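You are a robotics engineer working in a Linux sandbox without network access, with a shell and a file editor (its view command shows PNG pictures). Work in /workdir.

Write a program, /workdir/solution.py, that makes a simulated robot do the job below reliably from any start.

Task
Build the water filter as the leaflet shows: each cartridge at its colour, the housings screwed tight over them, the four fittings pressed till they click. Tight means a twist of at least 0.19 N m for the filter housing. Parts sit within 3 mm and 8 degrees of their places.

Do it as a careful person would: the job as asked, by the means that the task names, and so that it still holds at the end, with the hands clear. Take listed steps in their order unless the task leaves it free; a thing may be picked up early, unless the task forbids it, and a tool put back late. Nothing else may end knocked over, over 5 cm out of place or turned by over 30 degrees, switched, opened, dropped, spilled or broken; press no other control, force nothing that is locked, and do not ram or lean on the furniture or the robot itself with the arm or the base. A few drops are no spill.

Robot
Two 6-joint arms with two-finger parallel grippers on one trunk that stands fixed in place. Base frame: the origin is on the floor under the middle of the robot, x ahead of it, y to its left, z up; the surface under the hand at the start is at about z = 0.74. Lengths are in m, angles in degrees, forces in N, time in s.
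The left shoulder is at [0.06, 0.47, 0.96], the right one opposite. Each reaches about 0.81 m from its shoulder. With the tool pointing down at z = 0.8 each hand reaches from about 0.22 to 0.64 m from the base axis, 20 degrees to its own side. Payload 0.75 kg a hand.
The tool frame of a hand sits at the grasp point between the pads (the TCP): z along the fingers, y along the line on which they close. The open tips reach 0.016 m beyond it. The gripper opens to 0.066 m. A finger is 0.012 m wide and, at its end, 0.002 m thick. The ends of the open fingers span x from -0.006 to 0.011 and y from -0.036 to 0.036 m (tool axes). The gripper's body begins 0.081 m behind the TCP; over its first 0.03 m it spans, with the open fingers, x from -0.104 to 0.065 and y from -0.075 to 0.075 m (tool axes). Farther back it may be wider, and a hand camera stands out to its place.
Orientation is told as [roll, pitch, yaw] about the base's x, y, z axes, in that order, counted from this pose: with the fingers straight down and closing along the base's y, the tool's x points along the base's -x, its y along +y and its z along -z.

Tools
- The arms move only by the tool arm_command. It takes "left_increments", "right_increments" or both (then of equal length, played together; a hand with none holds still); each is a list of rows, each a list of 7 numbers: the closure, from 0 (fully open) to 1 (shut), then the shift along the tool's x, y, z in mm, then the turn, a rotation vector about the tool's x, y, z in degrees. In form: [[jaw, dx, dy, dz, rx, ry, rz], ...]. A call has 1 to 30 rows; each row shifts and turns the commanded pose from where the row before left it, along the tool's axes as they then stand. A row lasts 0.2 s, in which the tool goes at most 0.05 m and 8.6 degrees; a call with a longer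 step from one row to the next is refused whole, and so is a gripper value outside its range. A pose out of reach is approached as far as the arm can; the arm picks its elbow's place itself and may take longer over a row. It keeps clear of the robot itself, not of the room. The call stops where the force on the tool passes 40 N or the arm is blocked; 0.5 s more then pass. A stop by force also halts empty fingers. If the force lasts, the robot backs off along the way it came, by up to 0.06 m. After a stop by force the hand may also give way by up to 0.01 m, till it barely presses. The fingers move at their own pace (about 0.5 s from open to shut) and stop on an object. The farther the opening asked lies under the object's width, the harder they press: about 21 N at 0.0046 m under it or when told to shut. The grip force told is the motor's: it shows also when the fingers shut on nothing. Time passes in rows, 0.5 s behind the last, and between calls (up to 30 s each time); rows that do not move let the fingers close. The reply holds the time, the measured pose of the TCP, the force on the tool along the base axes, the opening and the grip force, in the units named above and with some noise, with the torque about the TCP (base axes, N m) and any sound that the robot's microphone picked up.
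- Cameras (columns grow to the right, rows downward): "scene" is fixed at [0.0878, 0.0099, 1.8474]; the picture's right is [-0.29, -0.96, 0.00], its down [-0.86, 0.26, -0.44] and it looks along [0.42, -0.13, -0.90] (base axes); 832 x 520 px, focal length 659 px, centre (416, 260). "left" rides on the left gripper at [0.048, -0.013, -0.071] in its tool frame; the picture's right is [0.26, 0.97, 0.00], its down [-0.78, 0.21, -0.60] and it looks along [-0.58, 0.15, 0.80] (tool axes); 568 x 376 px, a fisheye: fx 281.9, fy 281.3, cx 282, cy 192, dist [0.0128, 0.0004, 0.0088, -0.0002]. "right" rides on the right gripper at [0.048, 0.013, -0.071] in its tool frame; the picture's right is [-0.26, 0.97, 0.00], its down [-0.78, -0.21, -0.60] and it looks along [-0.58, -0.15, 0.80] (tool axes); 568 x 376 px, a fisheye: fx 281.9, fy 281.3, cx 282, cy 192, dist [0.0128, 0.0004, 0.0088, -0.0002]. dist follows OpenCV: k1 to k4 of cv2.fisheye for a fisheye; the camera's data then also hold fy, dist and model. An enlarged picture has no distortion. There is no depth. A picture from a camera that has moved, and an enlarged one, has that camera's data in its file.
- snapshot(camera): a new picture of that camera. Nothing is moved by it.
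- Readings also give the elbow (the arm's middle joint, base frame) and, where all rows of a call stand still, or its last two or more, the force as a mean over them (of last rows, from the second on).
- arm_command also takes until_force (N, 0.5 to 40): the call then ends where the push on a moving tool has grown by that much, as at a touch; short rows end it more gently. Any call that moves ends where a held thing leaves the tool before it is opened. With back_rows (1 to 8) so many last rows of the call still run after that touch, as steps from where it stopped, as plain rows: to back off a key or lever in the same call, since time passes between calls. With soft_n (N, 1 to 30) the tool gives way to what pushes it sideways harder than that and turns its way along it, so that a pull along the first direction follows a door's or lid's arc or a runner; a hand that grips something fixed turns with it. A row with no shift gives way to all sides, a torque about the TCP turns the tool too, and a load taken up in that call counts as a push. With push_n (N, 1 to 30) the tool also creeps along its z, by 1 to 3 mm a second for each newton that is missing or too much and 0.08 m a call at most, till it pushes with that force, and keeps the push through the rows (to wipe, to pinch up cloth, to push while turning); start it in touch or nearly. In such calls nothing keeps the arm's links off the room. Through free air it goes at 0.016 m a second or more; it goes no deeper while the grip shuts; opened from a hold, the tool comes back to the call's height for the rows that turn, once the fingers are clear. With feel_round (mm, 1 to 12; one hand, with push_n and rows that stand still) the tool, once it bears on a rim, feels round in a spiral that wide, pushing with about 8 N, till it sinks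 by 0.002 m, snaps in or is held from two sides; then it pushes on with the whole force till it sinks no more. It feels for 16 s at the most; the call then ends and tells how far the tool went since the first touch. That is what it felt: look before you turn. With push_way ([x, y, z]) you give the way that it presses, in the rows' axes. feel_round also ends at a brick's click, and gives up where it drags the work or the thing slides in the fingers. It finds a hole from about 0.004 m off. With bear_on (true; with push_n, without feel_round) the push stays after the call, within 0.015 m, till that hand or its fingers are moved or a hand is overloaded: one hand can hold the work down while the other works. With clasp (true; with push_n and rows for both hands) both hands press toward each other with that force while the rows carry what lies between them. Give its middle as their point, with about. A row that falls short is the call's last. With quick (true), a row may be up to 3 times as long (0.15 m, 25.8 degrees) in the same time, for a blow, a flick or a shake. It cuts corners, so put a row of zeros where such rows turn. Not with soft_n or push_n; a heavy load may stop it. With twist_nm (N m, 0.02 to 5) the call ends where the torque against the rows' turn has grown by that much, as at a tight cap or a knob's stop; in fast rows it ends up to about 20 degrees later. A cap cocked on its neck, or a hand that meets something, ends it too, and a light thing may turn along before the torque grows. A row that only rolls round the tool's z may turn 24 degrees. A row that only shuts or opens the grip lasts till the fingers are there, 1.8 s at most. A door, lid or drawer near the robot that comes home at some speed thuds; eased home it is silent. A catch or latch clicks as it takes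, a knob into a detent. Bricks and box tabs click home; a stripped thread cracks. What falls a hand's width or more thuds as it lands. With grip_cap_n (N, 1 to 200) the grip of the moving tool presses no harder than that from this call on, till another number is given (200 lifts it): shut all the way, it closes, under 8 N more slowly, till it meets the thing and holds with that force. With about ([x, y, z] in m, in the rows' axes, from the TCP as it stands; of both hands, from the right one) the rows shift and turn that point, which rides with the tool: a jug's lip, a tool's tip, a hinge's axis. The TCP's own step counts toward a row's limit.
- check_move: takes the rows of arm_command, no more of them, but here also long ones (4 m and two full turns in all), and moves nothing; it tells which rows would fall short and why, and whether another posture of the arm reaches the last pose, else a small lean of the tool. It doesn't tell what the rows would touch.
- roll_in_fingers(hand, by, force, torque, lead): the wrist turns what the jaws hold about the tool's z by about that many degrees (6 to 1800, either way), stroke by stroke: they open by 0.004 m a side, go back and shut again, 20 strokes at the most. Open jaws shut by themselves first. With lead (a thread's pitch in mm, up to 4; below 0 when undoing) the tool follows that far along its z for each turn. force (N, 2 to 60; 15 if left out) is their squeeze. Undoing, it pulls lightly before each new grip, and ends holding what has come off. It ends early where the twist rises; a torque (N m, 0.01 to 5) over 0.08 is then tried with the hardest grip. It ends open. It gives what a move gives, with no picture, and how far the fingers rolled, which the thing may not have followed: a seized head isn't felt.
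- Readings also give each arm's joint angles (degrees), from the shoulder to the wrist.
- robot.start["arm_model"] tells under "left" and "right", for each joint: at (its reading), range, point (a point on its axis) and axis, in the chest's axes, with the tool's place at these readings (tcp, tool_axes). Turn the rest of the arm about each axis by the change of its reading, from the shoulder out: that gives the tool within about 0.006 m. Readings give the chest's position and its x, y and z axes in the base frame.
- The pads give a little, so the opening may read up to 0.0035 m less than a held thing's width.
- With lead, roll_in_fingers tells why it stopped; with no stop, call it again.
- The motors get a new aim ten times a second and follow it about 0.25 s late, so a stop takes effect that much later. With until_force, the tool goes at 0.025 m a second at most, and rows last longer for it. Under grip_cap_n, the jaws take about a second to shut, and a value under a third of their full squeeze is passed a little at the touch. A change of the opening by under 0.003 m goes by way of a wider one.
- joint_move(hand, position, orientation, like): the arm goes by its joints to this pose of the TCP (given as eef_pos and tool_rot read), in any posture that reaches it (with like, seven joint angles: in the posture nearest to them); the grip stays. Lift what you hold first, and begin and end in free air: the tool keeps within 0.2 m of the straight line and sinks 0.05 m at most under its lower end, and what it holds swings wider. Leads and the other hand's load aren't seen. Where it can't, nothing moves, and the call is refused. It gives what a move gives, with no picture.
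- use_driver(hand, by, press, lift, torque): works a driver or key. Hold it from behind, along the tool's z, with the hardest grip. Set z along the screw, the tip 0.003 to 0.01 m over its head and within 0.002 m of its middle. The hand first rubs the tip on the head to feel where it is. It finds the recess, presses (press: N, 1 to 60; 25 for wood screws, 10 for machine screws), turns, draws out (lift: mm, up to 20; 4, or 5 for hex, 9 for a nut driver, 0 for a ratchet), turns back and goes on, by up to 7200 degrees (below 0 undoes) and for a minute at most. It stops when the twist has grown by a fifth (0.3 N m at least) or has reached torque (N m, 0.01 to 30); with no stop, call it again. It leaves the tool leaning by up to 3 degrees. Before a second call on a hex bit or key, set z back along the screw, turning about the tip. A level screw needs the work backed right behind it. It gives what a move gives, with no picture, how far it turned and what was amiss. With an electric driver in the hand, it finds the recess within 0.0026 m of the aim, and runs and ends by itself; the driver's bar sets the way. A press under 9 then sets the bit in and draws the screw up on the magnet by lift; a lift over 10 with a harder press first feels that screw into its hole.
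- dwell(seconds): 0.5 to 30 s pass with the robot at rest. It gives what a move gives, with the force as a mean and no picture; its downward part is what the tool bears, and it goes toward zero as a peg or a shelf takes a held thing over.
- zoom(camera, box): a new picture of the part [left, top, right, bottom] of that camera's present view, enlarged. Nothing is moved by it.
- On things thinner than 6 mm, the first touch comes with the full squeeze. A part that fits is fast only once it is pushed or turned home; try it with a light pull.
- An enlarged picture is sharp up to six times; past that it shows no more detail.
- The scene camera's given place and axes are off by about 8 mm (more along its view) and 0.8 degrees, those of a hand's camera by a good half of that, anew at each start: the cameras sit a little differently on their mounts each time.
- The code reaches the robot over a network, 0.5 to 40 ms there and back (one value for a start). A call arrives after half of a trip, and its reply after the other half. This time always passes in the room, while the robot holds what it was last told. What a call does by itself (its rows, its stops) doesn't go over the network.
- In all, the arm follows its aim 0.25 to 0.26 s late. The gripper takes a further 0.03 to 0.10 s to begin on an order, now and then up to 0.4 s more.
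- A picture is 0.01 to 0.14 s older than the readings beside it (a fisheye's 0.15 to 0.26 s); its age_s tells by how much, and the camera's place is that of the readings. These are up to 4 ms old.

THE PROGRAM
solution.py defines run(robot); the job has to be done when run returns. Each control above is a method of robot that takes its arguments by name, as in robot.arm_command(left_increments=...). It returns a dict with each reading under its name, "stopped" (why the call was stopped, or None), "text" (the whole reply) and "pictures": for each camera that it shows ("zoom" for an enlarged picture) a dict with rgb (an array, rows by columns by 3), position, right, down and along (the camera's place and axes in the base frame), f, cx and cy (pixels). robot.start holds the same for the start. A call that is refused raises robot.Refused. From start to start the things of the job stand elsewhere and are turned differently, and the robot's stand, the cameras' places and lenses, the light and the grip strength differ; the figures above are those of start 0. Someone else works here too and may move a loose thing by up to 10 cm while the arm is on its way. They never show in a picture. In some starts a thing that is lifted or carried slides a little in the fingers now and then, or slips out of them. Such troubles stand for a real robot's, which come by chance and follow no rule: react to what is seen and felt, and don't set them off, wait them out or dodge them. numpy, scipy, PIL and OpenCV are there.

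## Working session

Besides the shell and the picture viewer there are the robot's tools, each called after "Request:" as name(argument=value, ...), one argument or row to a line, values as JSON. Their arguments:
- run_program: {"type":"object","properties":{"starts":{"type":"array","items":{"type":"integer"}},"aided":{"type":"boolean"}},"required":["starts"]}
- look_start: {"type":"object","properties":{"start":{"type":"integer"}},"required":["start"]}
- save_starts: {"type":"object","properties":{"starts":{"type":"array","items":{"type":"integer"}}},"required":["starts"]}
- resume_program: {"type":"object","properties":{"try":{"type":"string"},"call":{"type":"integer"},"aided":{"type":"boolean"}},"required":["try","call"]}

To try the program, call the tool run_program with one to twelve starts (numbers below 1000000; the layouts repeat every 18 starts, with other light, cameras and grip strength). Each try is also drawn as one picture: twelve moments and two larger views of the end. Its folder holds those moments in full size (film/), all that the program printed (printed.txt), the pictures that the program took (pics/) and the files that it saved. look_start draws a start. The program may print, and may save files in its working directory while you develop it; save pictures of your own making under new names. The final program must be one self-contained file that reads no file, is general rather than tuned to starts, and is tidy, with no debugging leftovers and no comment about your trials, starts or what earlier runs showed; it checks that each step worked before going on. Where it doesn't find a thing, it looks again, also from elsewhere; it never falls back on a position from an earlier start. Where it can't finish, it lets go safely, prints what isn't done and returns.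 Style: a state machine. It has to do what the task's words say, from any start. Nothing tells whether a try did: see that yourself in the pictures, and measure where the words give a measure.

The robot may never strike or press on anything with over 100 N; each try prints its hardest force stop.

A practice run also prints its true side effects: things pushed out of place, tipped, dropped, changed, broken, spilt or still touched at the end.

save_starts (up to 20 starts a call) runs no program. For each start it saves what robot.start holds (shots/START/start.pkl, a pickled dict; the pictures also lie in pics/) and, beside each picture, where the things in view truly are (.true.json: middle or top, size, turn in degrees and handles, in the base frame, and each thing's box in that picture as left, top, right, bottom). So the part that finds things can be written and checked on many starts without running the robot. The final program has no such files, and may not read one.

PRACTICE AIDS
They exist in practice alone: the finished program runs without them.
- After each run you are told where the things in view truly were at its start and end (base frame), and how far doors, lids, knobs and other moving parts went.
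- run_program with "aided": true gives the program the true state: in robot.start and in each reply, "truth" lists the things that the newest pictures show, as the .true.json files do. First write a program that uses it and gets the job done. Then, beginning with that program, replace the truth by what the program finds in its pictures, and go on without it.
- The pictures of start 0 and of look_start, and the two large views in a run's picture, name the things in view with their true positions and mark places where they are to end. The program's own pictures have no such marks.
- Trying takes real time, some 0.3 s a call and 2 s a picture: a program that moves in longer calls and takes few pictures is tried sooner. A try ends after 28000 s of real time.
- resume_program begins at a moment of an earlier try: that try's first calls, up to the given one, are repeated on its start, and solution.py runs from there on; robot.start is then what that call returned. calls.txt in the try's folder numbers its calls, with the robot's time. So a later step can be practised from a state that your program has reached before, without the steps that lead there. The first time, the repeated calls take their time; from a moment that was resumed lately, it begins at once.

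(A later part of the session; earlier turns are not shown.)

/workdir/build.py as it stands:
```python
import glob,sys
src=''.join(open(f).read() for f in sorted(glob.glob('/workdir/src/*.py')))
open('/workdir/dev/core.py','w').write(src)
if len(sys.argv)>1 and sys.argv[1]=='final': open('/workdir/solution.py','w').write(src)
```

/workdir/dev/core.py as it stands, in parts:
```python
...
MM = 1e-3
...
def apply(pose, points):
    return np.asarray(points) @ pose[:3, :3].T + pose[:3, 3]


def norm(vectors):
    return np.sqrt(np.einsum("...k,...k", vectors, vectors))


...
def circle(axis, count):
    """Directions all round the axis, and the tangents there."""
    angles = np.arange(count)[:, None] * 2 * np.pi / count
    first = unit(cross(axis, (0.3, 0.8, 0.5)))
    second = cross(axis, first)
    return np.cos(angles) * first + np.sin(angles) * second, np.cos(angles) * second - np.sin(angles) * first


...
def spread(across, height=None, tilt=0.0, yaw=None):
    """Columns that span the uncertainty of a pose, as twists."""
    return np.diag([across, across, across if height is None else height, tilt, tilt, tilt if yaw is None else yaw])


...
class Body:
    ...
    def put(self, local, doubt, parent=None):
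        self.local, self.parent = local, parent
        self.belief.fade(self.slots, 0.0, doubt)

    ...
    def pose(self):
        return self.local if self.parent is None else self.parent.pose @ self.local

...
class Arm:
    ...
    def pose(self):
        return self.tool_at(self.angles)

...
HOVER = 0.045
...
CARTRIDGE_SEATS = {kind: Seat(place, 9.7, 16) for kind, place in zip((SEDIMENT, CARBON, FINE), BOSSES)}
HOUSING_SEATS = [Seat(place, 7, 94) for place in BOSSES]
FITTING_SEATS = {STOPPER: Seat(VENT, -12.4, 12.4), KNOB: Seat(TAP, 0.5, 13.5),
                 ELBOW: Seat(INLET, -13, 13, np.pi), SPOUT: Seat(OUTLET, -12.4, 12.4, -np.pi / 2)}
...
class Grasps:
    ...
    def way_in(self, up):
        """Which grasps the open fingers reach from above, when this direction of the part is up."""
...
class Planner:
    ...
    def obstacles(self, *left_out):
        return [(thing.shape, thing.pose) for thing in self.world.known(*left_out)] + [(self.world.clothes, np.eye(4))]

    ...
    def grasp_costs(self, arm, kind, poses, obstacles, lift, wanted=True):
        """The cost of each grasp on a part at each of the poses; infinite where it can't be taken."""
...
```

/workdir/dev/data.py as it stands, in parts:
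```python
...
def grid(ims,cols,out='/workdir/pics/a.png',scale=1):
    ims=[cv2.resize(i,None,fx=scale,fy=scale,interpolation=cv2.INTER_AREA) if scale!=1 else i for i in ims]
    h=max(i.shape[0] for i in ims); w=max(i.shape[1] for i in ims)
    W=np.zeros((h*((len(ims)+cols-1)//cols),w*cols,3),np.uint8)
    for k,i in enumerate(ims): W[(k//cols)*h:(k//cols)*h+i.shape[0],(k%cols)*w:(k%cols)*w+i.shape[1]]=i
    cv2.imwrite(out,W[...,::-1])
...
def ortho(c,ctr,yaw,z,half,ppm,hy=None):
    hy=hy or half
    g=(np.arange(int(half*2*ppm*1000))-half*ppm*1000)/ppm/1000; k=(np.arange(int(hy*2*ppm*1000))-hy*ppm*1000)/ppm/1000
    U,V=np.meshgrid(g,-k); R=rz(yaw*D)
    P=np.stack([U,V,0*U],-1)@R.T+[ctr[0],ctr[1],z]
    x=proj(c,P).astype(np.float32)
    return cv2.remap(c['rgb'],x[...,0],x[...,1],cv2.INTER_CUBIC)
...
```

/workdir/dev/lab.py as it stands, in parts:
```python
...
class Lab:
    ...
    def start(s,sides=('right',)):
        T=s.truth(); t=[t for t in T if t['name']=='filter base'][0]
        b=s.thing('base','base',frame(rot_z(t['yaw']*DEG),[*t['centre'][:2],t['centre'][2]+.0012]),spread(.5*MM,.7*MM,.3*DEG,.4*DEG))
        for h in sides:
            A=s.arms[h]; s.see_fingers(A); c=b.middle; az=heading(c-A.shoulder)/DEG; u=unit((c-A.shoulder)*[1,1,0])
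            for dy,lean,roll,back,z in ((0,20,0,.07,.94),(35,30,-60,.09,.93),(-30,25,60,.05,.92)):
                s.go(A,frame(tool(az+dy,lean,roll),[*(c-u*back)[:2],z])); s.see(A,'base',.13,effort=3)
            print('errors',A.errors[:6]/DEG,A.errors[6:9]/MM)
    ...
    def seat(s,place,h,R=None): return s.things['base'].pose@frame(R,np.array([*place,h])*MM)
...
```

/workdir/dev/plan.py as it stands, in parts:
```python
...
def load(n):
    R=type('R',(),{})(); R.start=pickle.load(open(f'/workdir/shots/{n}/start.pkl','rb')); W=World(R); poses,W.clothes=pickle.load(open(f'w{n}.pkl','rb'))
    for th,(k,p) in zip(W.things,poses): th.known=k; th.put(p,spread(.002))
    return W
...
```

```bash
cd /workdir; cat dev/lab.py; cat solution.py | head -60; ls runs; ls pics | head -50
```

```text
from core import *
import pickle
np.set_printoptions(precision=2,suppress=True,linewidth=200)
SH=dict(base=base_shape(),cartridge=cartridge_shape(),housing=housing_shape(),stopper=stopper_shape(),knob=knob_shape(),elbow=elbow_shape(),spout=spout_shape())
MID=dict(base=(0,0,0),cartridge=(0,0,45.6),housing=(0,0,55.5),stopper=(0,0,14.5),knob=(0,0,9.5),elbow=(8,0,19.5),spout=(22,0,55))
def tool(yaw,lean=0,roll=0): return rot_z(yaw*DEG)@rot_y(-lean*DEG)@TOOL_DOWN@rot_z(roll*DEG)
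def up(p,dz): return shift(UP*dz)@p
class Lab:
    def __init__(s,robot):
        s.rb=robot; s.B=Belief(); s.arms={h:Arm(robot,s.B,h) for h in ('left','right')}; s.things={}; s.n=0
        s.fingers={h:Body(s.B,np.eye(4),np.zeros((6,6)),a) for h,a in s.arms.items()}
    def truth(s,name=None,pic=False):
        r=s.rb.snapshot(camera='scene'); s.T=r['truth']; s.sc=r['pictures']['scene']
        return [t for t in s.T if name is None or name in t['name']]
    def show(s,*names):
        s.truth()
        print('   truth',' | '.join(f"{t['name']} {t['centre']} y{t.get('yaw')} t{t.get('tilt')} z{t.get('foot_top_z')}" for t in s.T if any(n in t['name'] for n in names)))
    def thing(s,key,kind,pose,doubt):
        b=Body(s.B,pose,doubt,None,np.array(MID[kind])*MM); b.shape=SH[kind]; s.things[key]=b; return b
    def measure(s,A,v,b,shape=None,hide=True,rough=.15,effort=1,least=.4,tag=''):
        v.pose=A.camera.pose; piv=b.middle; H=b.jacobian(piv)-A.camera.jacobian(piv); N=spread(.15*MM,tilt=.05*DEG)
        S=H@s.B.covariance@H.T+N@N
        hid=[(finger_bodies(A.gap),A.pose,1*MM)]+[(o.shape,o.pose,1*MM) for o in s.things.values() if o is not b] if hide else []
        F=Fitter(v,[(shape or b.shape,np.eye(4))],b.pivot,hid,rough*MM); m=F.fit(b.pose,np.linalg.cholesky(S),effort)
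        tw=twist_between(b.pose,m.pose,piv)
        print(f'   see {tag} sup {m.support:.2f} n {m.count} strain {m.strain:.1f}',tw[:3]/MM,tw[3:]/DEG)
        import shapefit; s.n+=1; cv2.imwrite(f'v{s.n:02d}_{tag}.jpg',shapefit.draw(F,m.pose,crop=False,size=568)[...,::-1])
        if m.support>least: s.B.update(H,S,tw,m.information)
        return m
    def see_fingers(s,A):
        v=A.look(apply(A.pose,[(0,.05,-.02),(0,-.05,-.02),(0,0,.03)])); s.measure(A,v,s.fingers[A.side],finger_edges(A.gap),False,effort=3,tag='fingers')
    def see(s,A,key,r=.05,at=None,**k):
        b=s.things[key]; c=b.middle if at is None else at
        v=A.look(c+np.vstack([np.eye(3),-np.eye(3)])*r); s.measure(A,v,b,tag=key,**k); return v
    def go(s,A,pose,rest=1):
        q=A.solve(pose); assert joint_margin(q)>-10*DEG,q/DEG
        A.follow([q],rest=rest); s.err(A,pose,'go')
    def err(s,A,pose,tag):
        t=twist_between(pose,A.pose,pose[:3,3]); r=A.reply
        print(f"  {tag} t{r['time_s']} err",t[:3]/MM,t[3:]/DEG,'F',r[A.side+'_contact_force'],'gap',A.gap,r[A.side+'_finger_force'],r['stopped'] or '',s.sound(r))
    def sound(s,r): return ' '.join(l for l in r['text'].split('\n') if 'sound' in l.lower() or 'click' in l.lower() or 'heard' in l.lower())
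    def line(s,A,pose,step=.02,rest=0,tag='line',free=True):
        A.line(pose,step,rest,free); s.err(A,pose,tag)
    def start(s,sides=('right',)):
        T=s.truth(); t=[t for t in T if t['name']=='filter base'][0]
        b=s.thing('base','base',frame(rot_z(t['yaw']*DEG),[*t['centre'][:2],t['centre'][2]+.0012]),spread(.5*MM,.7*MM,.3*DEG,.4*DEG))
        for h in sides:
            A=s.arms[h]; s.see_fingers(A); c=b.middle; az=heading(c-A.shoulder)/DEG; u=unit((c-A.shoulder)*[1,1,0])
            for dy,lean,roll,back,z in ((0,20,0,.07,.94),(35,30,-60,.09,.93),(-30,25,60,.05,.92)):
                s.go(A,frame(tool(az+dy,lean,roll),[*(c-u*back)[:2],z])); s.see(A,'base',.13,effort=3)
            print('errors',A.errors[:6]/DEG,A.errors[6:9]/MM)
    def upright(s,key,kind,t):
        return s.thing(key,kind,shift([*t['centre'][:2],t['foot_top_z'][0]]),spread(.7*MM,.5*MM,.3*DEG))
    def attach(s,A,key):
        b=s.things[key]; b.put(inverse(A.pose)@b.pose,spread(1.5*MM,tilt=2.5*DEG),A)
    def detach(s,A,key):
        b=s.things[key]; b.put(b.pose,spread(1*MM,tilt=1*DEG))
    def grasp(s,key,R,h):
        b=s.things[key]; c=apply(b.pose,np.array([0,0,h])*MM); return frame(R,c-R@[.0035,0,.013])
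    def pick(s,A,key,R,h,lift=.06,rough=.15):
        G=s.grasp(key,R,h); s.go(A,up(G,.055)); s.see(A,key,.06,rough=rough); G=s.grasp(key,R,h)
        s.line(A,up(G,.012)); s.line(A,G,.006); A.grip(0); s.err(A,G,'shut'); s.attach(A,key)
        s.line(A,up(G,lift),rest=1); s.see(A,key,.06,rough=rough)
    def seat(s,place,h,R=None): return s.things['base'].pose@frame(R,np.array([*place,h])*MM)
    def hold_for(s,key,target,yaw=None):
        b=s.things[key]; T=target@inverse(b.local)
        if yaw is not None: T=target@frame(rot_z(yaw))@inverse(b.local)
        return T
    def spin_for(s,A,key,target,az):
        T=s.hold_for(key,target); return wrap(az*DEG-heading(-T[:3,0]+T[:3,2]))
    def save(s,name):
        rb=s.rb; s.rb=None
        for a in s.arms.values(): a.robot=None
        pickle.dump(s,open(f'/workdir/dev/{name}.lab','wb')); s.rb=rb
        for a in s.arms.values(): a.robot=rb
        print('saved',name,'at t',[a.reply['time_s'] for a in s.arms.values()])
def restore(robot,name):
    s=pickle.load(open(f'/workdir/dev/{name}.lab','rb')); s.rb=robot
    for a in s.arms.values(): a.robot=robot
    return s
def press(L,A,key,T,place,steps,name):
    for d in steps:
        A.line(up(T(),d*MM),.003,0,False); r=A.reply
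        p=inverse(L.things['base'].pose)@L.things[key].pose
        print(f'   {d}: at',p[:3,3]/MM-[*place,0],'F',r[A.side+'_contact_force'],A.gap,r['stopped'] or '',L.sound(r))
        if 'click' in r['text']: print([l for l in r['text'].split('\n') if 'click' in l]); break
    L.show(name,'base')
def lying(L,key,kind,t):
    v0=View(L.sc); px=v0.project(np.array(t['centre'])); w=70
    v=View(L.rb.zoom(camera='scene',box=[px[0]-w,px[1]-w*.625,px[0]+w,px[1]+w*.625])['pictures']['zoom'])
    mid=np.array(MID[kind])*MM; F=Fitter(v,[(SH[kind],np.eye(4))],mid,(),.4*MM)
    ms=[F.fit(frame(R,t['centre']-R@mid),spread(.012,.004,.1,.2)) for R in [rot_z(y)@rot_x(c*np.pi/2) for y in np.arange(12)*np.pi/6 for c in (1,-1)]]
    m=max(ms,key=lambda m:m.support*(m.count>60)); print('lying',m.support,m.pose[:3,:3])
    return L.thing(key,kind,frame(m.pose[:3,:3],t['centre']-m.pose[:3,:3]@mid),spread(3*MM,2*MM,3*DEG))
import sys; sys.path.insert(0,'/workdir/dev')
from lab import *
def run(robot):
    L=Lab(robot); L.start(); A=L.arms['right']; base=L.things['base']
    L.upright('s','stopper',[t for t in L.T if 'stopper' in t['name']][0])
    L.upright('k','knob',[t for t in L.T if 'knob' in t['name']][0])
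    L.go(A,frame(tool(58,25),[.36,0,.95])); L.save('c0')
    L.pick(A,'s',tool(66,25),21,.08,.3)
    S=L.seat(VENT,-12.4); sp=L.spin_for(A,'s',S,70); T=lambda:L.hold_for('s',L.seat(VENT,-12.4),sp)
    L.go(A,up(T(),.035)); v=L.see(A,'base',.07,at=S[:3,3]); L.measure(A,v,L.things['s'],tag='s',rough=.3)
    L.line(A,up(T(),.02),.005); L.line(A,up(T(),.015),.003); L.save('s1')
    press(L,A,'s',T,VENT,[12,9,6,3,0,-3,-6,-9,-12,-16,-20],'stopper')
    L.see(A,'s',.03,rough=.3); L.detach(A,'s'); A.grip(OPEN/2); L.line(A,up(A.pose,.05),rest=1); L.see(A,'base',.07,at=S[:3,3]); L.see(A,'s',.03,rough=.3); print((inverse(base.pose)@L.things['s'].pose)[:3,2:].T/MM); L.show('stopper','base')
    A.grip(OPEN/1.5); L.go(A,frame(tool(27,20),[.45,-.25,.92]))
    L.pick(A,'k',tool(20,20),11,.08,.3)
    S=L.seat(TAP,0); sp=L.spin_for(A,'k',S,50); T=lambda:L.hold_for('k',L.seat(TAP,0),sp)
    L.go(A,up(T(),.04)); v=L.see(A,'base',.07,at=S[:3,3]); L.measure(A,v,L.things['k'],tag='k',rough=.3)
    L.line(A,up(T(),.022),.005); L.line(A,up(T(),.017),.003); L.save('k1')
    press(L,A,'k',T,TAP,[14,11,8,5,2,-1,-4,-8,-12,-16,-20],'knob')
    L.see(A,'k',.03,rough=.3); L.detach(A,'k'); A.grip(OPEN/1.5); L.line(A,up(A.pose,.05),rest=1); L.see(A,'base',.07,at=S[:3,3]); L.see(A,'k',.03,rough=.3); print((inverse(base.pose)@L.things['k'].pose)[:3,2:].T/MM); L.show('knob','base'); L.save('k2')
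002_start0
003_start0
004_start0
004_start16
004_start17
005_start0
006_start0
006_start1
006_start10
006_start11
006_start14
006_start16
006_start17
006_start2
006_start3
006_start4
006_start6
006_start7
007_start10
007_start15
007_start2
007_start6
007_start8
008_start0
009_start0
010_start0
011_start0
012_start0
013_start0
014_start0
015_start0
a.png
b.png
housing.png
m0.png
m1.png
m2.png
spout.png
stopper.png
```

View /workdir/start0/pics/000_scene.png

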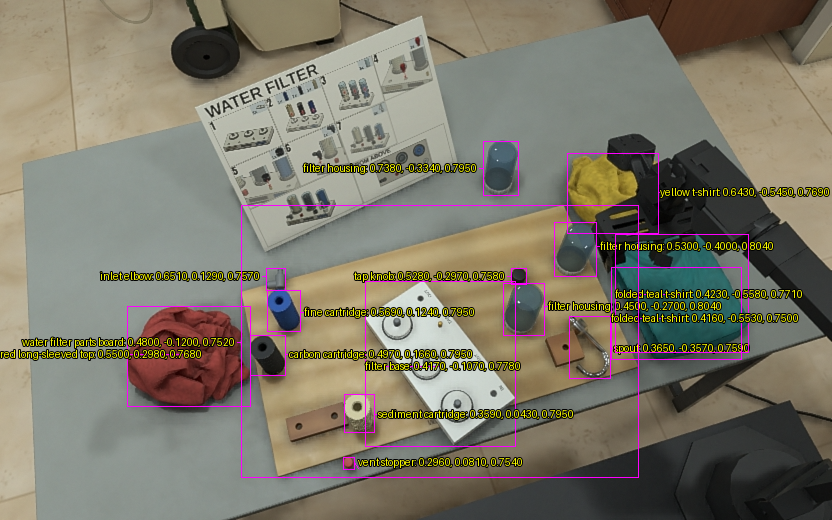

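```bash
cd /workdir; python3 build.py; cat > dev/diag.py <<'EOF'
from plan import *
P=None
for a in sys.argv[1:]:
    n,k=a.split(':'); n=int(n); W=load(n)
    if P is None: P=Planner(W)
    P.world=W
    i=dict(e=8,s=9,h=None)[k]
    if i is None:
        th=[t for t in W.parts[3:6] if t.pose[2,2]<.5][0]; seat=HOUSING_SEATS[1]
        for t in W.parts[:3]: t.put(CARTRIDGE_SEATS[t.kind].pose,spread(.001),W.base)
    else:
        th=W.parts[i]; seat=FITTING_SEATS[th.kind]
        for t in W.parts[:3]: t.put(CARTRIDGE_SEATS[t.kind].pose,spread(.001),W.base)
        for t,s in zip(W.parts[3:6],HOUSING_SEATS): t.put(s.pose,spread(.001),W.base)
        for t in W.parts[6:i]: t.put(FITTING_SEATS[t.kind].pose,spread(.001),W.base)
    G=P.grasps[th.kind]; ob=P.obstacles(th)
    print(a,'at',th.middle,'zaxis',th.pose[:3,2],'xaxis',th.pose[:3,0],'grasps',len(G.poses),'way_in',G.way_in(th.pose[2,:3]).sum())
    for arm in W.arms:
        s=P.grasp_costs(arm,th.kind,np.array([th.pose]),ob,HOVER)[0]; s0=P.grasp_costs(arm,th.kind,np.array([th.pose]),[],HOVER)[0]
        e=P.grasp_costs(arm,th.kind,np.array([W.base.pose@seat.pose]),ob,seat.depth*MM+.025)[0]
        print('  ',arm.side,'dist',norm((th.middle-arm.shoulder)[:2]).round(2),'starts',np.isfinite(s).sum(),'no obst',np.isfinite(s0).sum(),'ends',np.isfinite(e).sum(),'dist',norm((apply(W.base.pose,seat.pose[:3,3])-arm.shoulder)[:2]).round(2))
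EOF
cd dev; python3 diag.py 0:e 1:e 3:e 6:e 16:e 17:e 1:s 7:s 1:h
```

```text
0:e at [0.64 0.12 0.75] zaxis [-0.98  0.21 -0.02] xaxis [ 0.21  0.98 -0.07] grasps 190 way_in 22
   right dist 0.83 starts 0 no obst 0 ends 23 dist 0.39
   left dist 0.68 starts 0 no obst 5 ends 0 dist 0.7
1:e at [0.58 0.04 0.76] zaxis [ 0.48 -0.88 -0.03] xaxis [-0.87 -0.48 -0.06] grasps 190 way_in 22
   right dist 0.73 starts 0 no obst 0 ends 15 dist 0.52
   left dist 0.68 starts 2 no obst 3 ends 30 dist 0.63
3:e at [ 0.3  -0.15  0.75] zaxis [0.13 0.99 0.  ] xaxis [ 0.84 -0.11  0.53] grasps 190 way_in 22
   right dist 0.4 starts 0 no obst 0 ends 23 dist 0.62
   left dist 0.66 starts 0 no obst 0 ends 18 dist 0.65
6:e at [ 0.25 -0.03  0.76] zaxis [0.53 0.1  0.84] xaxis [ 0.83  0.15 -0.54] grasps 190 way_in 86
   right dist 0.48 starts 60 no obst 65 ends 0 dist 0.7
   left dist 0.54 starts 57 no obst 61 ends 0 dist 0.77
16:e at [0.59 0.04 0.76] zaxis [ 0.72  0.69 -0.01] xaxis [ 0.69 -0.72 -0.09] grasps 190 way_in 22
   right dist 0.74 starts 0 no obst 0 ends 17 dist 0.29
   left dist 0.68 starts 0 no obst 0 ends 0 dist 0.79
17:e at [0.69 0.17 0.75] zaxis [ 0.84  0.54 -0.02] xaxis [ 0.54 -0.84 -0.06] grasps 190 way_in 22
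   right dist 0.9 starts 0 no obst 0 ends 2 dist 0.67
   left dist 0.7 starts 0 no obst 0 ends 30 dist 0.6
1:s at [ 0.51 -0.18  0.76] zaxis [-0.19  0.98 -0.08] xaxis [0.98 0.19 0.04] grasps 859 way_in 181
   right dist 0.53 starts 0 no obst 101 ends 38 dist 0.37
   left dist 0.79 starts 0 no obst 0 ends 0 dist 0.81
7:s at [ 0.3  -0.3   0.75] zaxis [-0.19  0.98 -0.03] xaxis [0.93 0.19 0.32] grasps 859 way_in 154
   right dist 0.29 starts 0 no obst 0 ends 10 dist 0.7
   left dist 0.81 starts 0 no obst 0 ends 0 dist 0.88
1:h at [ 0.77 -0.31  0.77] zaxis [1.   0.05 0.  ] xaxis [-0.05  1.    0.  ] grasps 1176 way_in 129
   right dist 0.73 starts 0 no obst 0 ends 342 dist 0.48
   left dist 1.05 starts 0 no obst 0 ends 2 dist 0.75
```

```bash
cd /workdir; cat dev/data.py; ls shots/9 shots/9/pics; python3 -c "
import json,glob
f=glob.glob('/workdir/shots/9/pics/*scene*.true.json')[0]; d=json.load(open(f)); print(str(d)[:900])"
```

```text
import pickle,cv2,glob,numpy as np
def unpack(c):
    c=dict(c)
    if c['rgb'].ndim<3: c['rgb']=cv2.imdecode(c['rgb'],1)
    return c
def load(s):
    f=sorted(glob.glob(f'/workdir/runs/*_start{s}/data.pkl'))[-1]
    d=pickle.load(open(f,'rb'))
    d['scene']=unpack(d['scene']); d['zooms']=[(t,unpack(c)) for t,c in d['zooms']]; d['tiles']=[unpack(c) for c in d['tiles']]
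    d['fingers']=[(h,g,P,unpack(c)) for h,g,P,c in d['fingers']]
    return d
def avail(): return sorted({int(f.split('_start')[1].split('/')[0]) for f in glob.glob('/workdir/runs/*_start*/data.pkl')})
def grid(ims,cols,out='/workdir/pics/a.png',scale=1):
    ims=[cv2.resize(i,None,fx=scale,fy=scale,interpolation=cv2.INTER_AREA) if scale!=1 else i for i in ims]
    h=max(i.shape[0] for i in ims); w=max(i.shape[1] for i in ims)
    W=np.zeros((h*((len(ims)+cols-1)//cols),w*cols,3),np.uint8)
    for k,i in enumerate(ims): W[(k//cols)*h:(k//cols)*h+i.shape[0],(k%cols)*w:(k%cols)*w+i.shape[1]]=i
    cv2.imwrite(out,W[...,::-1])
from kin import rz,proj,D
def ortho(c,ctr,yaw,z,half,ppm,hy=None):
    hy=hy or half
    g=(np.arange(int(half*2*ppm*1000))-half*ppm*1000)/ppm/1000; k=(np.arange(int(hy*2*ppm*1000))-hy*ppm*1000)/ppm/1000
    U,V=np.meshgrid(g,-k); R=rz(yaw*D)
    P=np.stack([U,V,0*U],-1)@R.T+[ctr[0],ctr[1],z]
    x=proj(c,P).astype(np.float32)
    return cv2.remap(c['rgb'],x[...,0],x[...,1],cv2.INTER_CUBIC)
def mosaic(d):
    t=d['tiles']; c=dict(t[0]); c['rgb']=np.hstack([np.vstack([t[0]['rgb'],t[1]['rgb']]),np.vstack([t[2]['rgb'],t[3]['rgb']])]); return c
def truth(s):
    import json
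    t=json.load(open(f'/workdir/shots/{s%18}/pics/000_scene.true.json')); return t if isinstance(t,list) else t['things']
shots/9:
pics
start.pkl

shots/9/pics:
000_left.json
000_left.png
000_left.true.json
000_right.json
000_right.png
000_right.true.json
000_scene.json
000_scene.png
000_scene.true.json
{'time_s': 0.0, 'things': [{'name': 'filter base', 'centre': [0.591, -0.086, 0.776], 'size': [0.26, 0.124, 0.059], 'yaw': 176.0, 'tilt': 1, 'foot_top_z': [0.744, 0.809], 'box': [293, 173, 425, 315]}, {'name': 'sediment cartridge', 'centre': [0.377, 0.034, 0.795], 'size': [0.039, 0.039, 0.092], 'yaw': -51.0, 'tilt': 0, 'foot_top_z': [0.749, 0.841], 'box': [361, 364, 389, 390]}, {'name': 'carbon cartridge', 'centre': [0.523, 0.12, 0.795], 'size': [0.039, 0.039, 0.092], 'yaw': -174.0, 'tilt': 0, 'foot_top_z': [0.749, 0.841], 'box': [266, 327, 302, 356]}, {'name': 'fine cartridge', 'centre': [0.579, 0.041, 0.795], 'size': [0.039, 0.039, 0.092], 'yaw': -179.0, 'tilt': 0, 'foot_top_z': [0.749, 0.841], 'box': [286, 272, 319, 305]}, {'name': 'filter housing', 'centre': [0.487, -0.261, 0.804], 'size': [0.056, 0.056, 0.111], 'yaw': -42.0, 'tilt': 0, 'foot_top_z': [0.749, 0.86], 'box': [450, 202, 4
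```

```bash
cd /workdir/dev; cat > top.py <<'EOF'
import data,pickle,sys,cv2,numpy as np
ims=[]
for n in map(int,sys.argv[1:]):
    c=pickle.load(open(f'/workdir/shots/{n}/start.pkl','rb'))['pictures']['scene']
    im=np.ascontiguousarray(data.ortho(c,(.52,-.12),-90,.76,.42,.6,.33))
    px=lambda x,y:(int((-(y+.12)+.42)*600),int((.33-(x-.52))*600))
    for sy in (.47,-.47):
        for r in (.6,.68): cv2.circle(im,px(.06,sy),int(r*600),(255,0,0) if r>.65 else (0,160,0),1)
    cv2.putText(im,str(n),(5,25),0,.9,(255,255,0),2); ims.append(im)
data.grid(ims,3)
EOF
python3 top.py 3 6 7 9 13 14
```

```text
(no output)
```

View /workdir/pics/a.png

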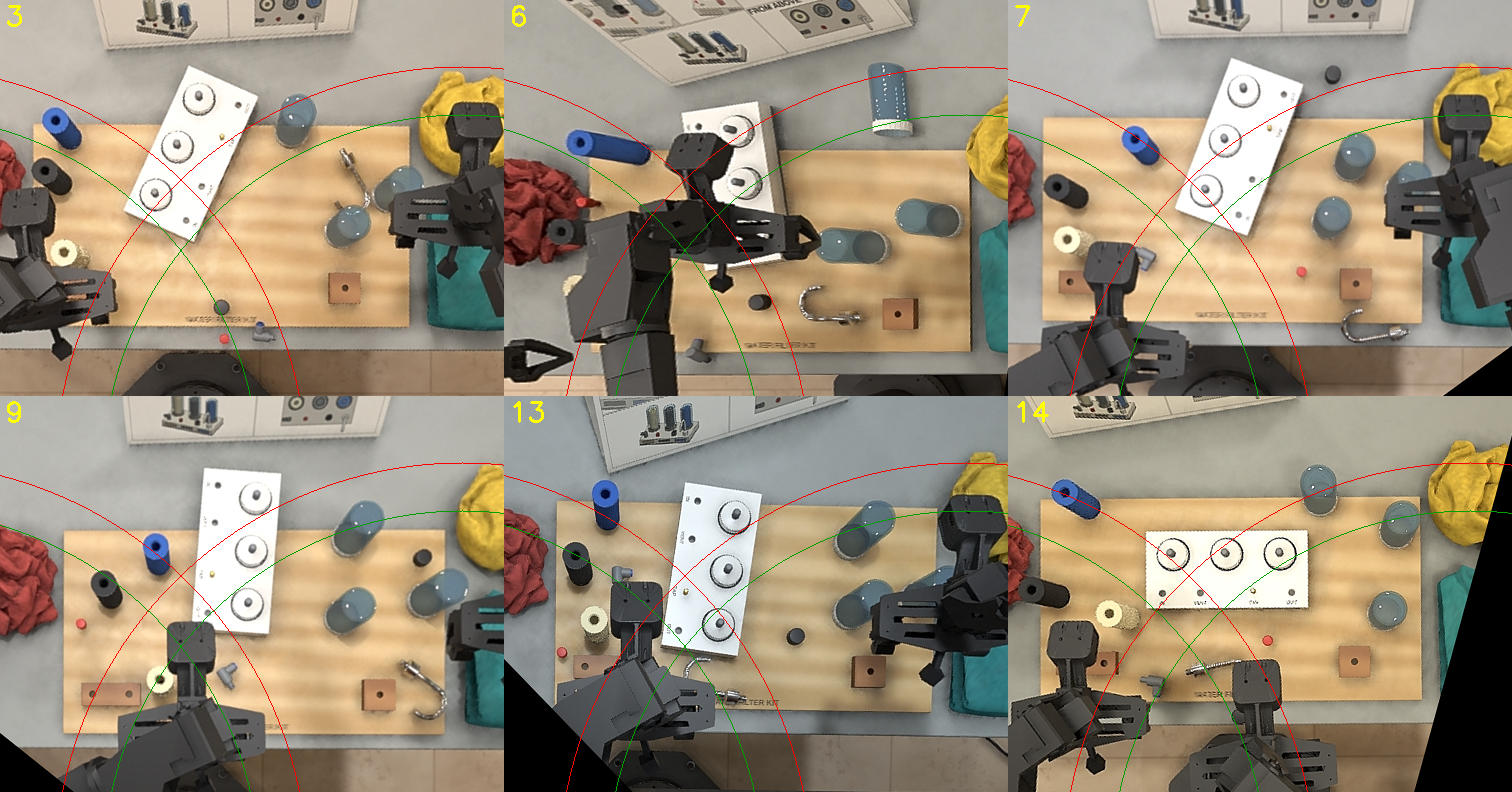

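```bash
cd /workdir; python3 - <<'EOF'
import pickle,numpy as np
for n in range(18):
    s=pickle.load(open(f'shots/{n}/start.pkl','rb'))
    print(n,*[(np.round(s[h+'_eef_pos'],2).tolist(),np.round(s[h+'_joint angles']).astype(int).tolist()) for h in ('left','right')])
print([(j['range']) for j in s['arm_model']['right']['joints']] if 'joints' in s['arm_model']['right'] else s['arm_model']['right'])
EOF
grep -h "heard" -r runs/015_start0/*.txt | head -3 | cut -c1-400; sed -n 1,12p runs/015_start0/calls.txt | cut -c1-200
```

```text
0 ([0.4, 0.6, 0.96], [-22, 4, 0, 103, 0, 75, -22]) ([0.4, -0.37, 1.05], [17, -2, 0, 93, 0, 89, 17])
1 ([0.4, 0.59, 0.96], [-20, 4, 0, 103, 0, 74, -20]) ([0.34, -0.35, 1.04], [23, -10, 0, 105, 0, 86, 23])
2 ([0.35, 0.03, 0.97], [56, 39, 0, 48, 0, 94, 56]) ([0.3, -0.36, 1.0], [24, -16, 0, 118, 0, 78, 24])
3 ([0.34, 0.11, 1.04], [52, 19, 0, 67, 0, 94, 52]) ([0.43, -0.33, 1.04], [21, 8, 0, 84, 0, 90, 21])
4 ([0.39, 0.61, 0.96], [-22, 5, 0, 104, 0, 74, -22]) ([0.32, -0.3, 1.08], [32, -9, 0, 96, 0, 94, 32])
5 ([0.35, 0.07, 1.03], [54, 28, 0, 56, 0, 96, 54]) ([0.43, -0.38, 1.01], [14, 6, 0, 92, 0, 82, 14])
6 ([0.29, -0.01, 0.97], [65, 40, 0, 46, 0, 95, 64]) ([0.44, -0.37, 1.0], [15, 7, 0, 92, 0, 81, 14])
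7 ([0.29, 0.02, 1.04], [63, 33, 0, 47, 0, 102, 63]) ([0.44, -0.34, 1.02], [19, 10, 0, 86, 0, 86, 19])
8 ([0.35, 0.03, 0.97], [56, 37, 0, 52, 0, 92, 56]) ([0.38, -0.34, 1.07], [22, -2, 0, 90, 0, 92, 22])
9 ([0.29, -0.01, 1.04], [64, 47, 0, 19, 0, 115, 64]) ([0.4, -0.34, 1.06], [20, 1, 0, 90, 0, 90, 20])
10 ([0.35, -0.0, 0.97], [58, 50, 0, 28, 0, 103, 58]) ([0.37, -0.4, 1.09], [14, -8, 0, 92, 0, 96, 13])
11 ([0.4, 0.61, 1.02], [-22, 2, 0, 94, 0, 86, -22]) ([0.37, -0.35, 1.05], [21, -5, 0, 98, 0, 88, 21])
12 ([0.35, 0.03, 0.97], [56, 39, 0, 48, 0, 94, 56]) ([0.34, -0.31, 1.03], [30, -6, 0, 103, 0, 83, 29])
13 ([0.28, 0.06, 1.05], [61, 22, 0, 60, 0, 98, 61]) ([0.38, -0.25, 1.03], [34, 6, 0, 88, 0, 86, 34])
14 ([0.35, 0.05, 0.97], [55, 33, 0, 58, 0, 90, 55]) ([0.31, -0.17, 1.05], [50, 7, 0, 84, 0, 90, 50])
15 ([0.35, -0.01, 0.97], [58, 52, 0, 25, 0, 105, 58]) ([0.42, -0.35, 1.03], [18, 3, 0, 91, 0, 86, 18])
16 ([0.41, 0.56, 0.96], [-14, 5, 0, 104, 0, 74, -14]) ([0.29, -0.44, 1.09], [7, -24, 0, 107, 0, 97, 7])
17 ([0.37, 0.67, 1.04], [-33, 2, 0, 92, 0, 88, -33]) ([0.39, -0.26, 1.05], [33, 7, 0, 82, 0, 91, 33])
{'at': [33.0, 7.18, 0.0, 82.48, 0.04, 91.0, 32.88], 'range': [[-175.0, 175.0], [-104.0, 70.0], [0.0, 0.0], [2.0, 178.0], [-175.0, 175.0], [-105.0, 126.0], [-175.0, 175.0]], 'point': [[0.06, -0.47, -0.048], [0.06, -0.47, 0.0], [0.06, -0.47, 0.0], [0.141, -0.4174, 0.2902], [0.3087, -0.3085, 0.2914], [0.3926, -0.254, 0.292], [0.3915, -0.2546, 0.1872]], 'axis': [[0.0, 0.0, 1.0], [-0.5446, 0.8387, 0.0], [0.0, 0.0, 0.0], [-0.5446, 0.8387, 0.0], [0.8387, 0.5446, 0.0058], [-0.5446, 0.8387, 0.0006], [-0.0101, -0.0058, -0.9999]], 'slides': [False, False, False, False, False, False, False], 'tcp': [0.3907, -0.2552, 0.0922], 'tool_axes': [[-1.0, -0.0012, 0.0093], [-0.0012, 1.0, -0.0058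], [-0.0093, -0.0058, -0.9999]]}
  line t22.7 err [ 2.02 -3.54 -4.5 ] [-0.65  0.36 -0.72] F [0.5, 0.0, 1.5] gap 0.0657 0.1  heard: thud
  shut t23.8 err [ 2.46 -2.46 -4.6 ] [-0.24  0.27 -0.71] F [0.1, -1.1, 4.3] gap 0.0148 21.5  heard: thud
   -3: at [  0.15   0.45 -12.91] F [-3.2, -5.4, 10.7] 0.0148  heard: snap
1 0.1 s snapshot
2 0.1 s zoom
3 2.6 s arm_command
4 2.6 s zoom
5 7.0 s arm_command
6 7.0 s zoom
7 13.8 s arm_command
8 14.6 s arm_command
9 14.6 s zoom
10 18.5 s arm_command
11 20.0 s arm_command
12 20.0 s zoom
```

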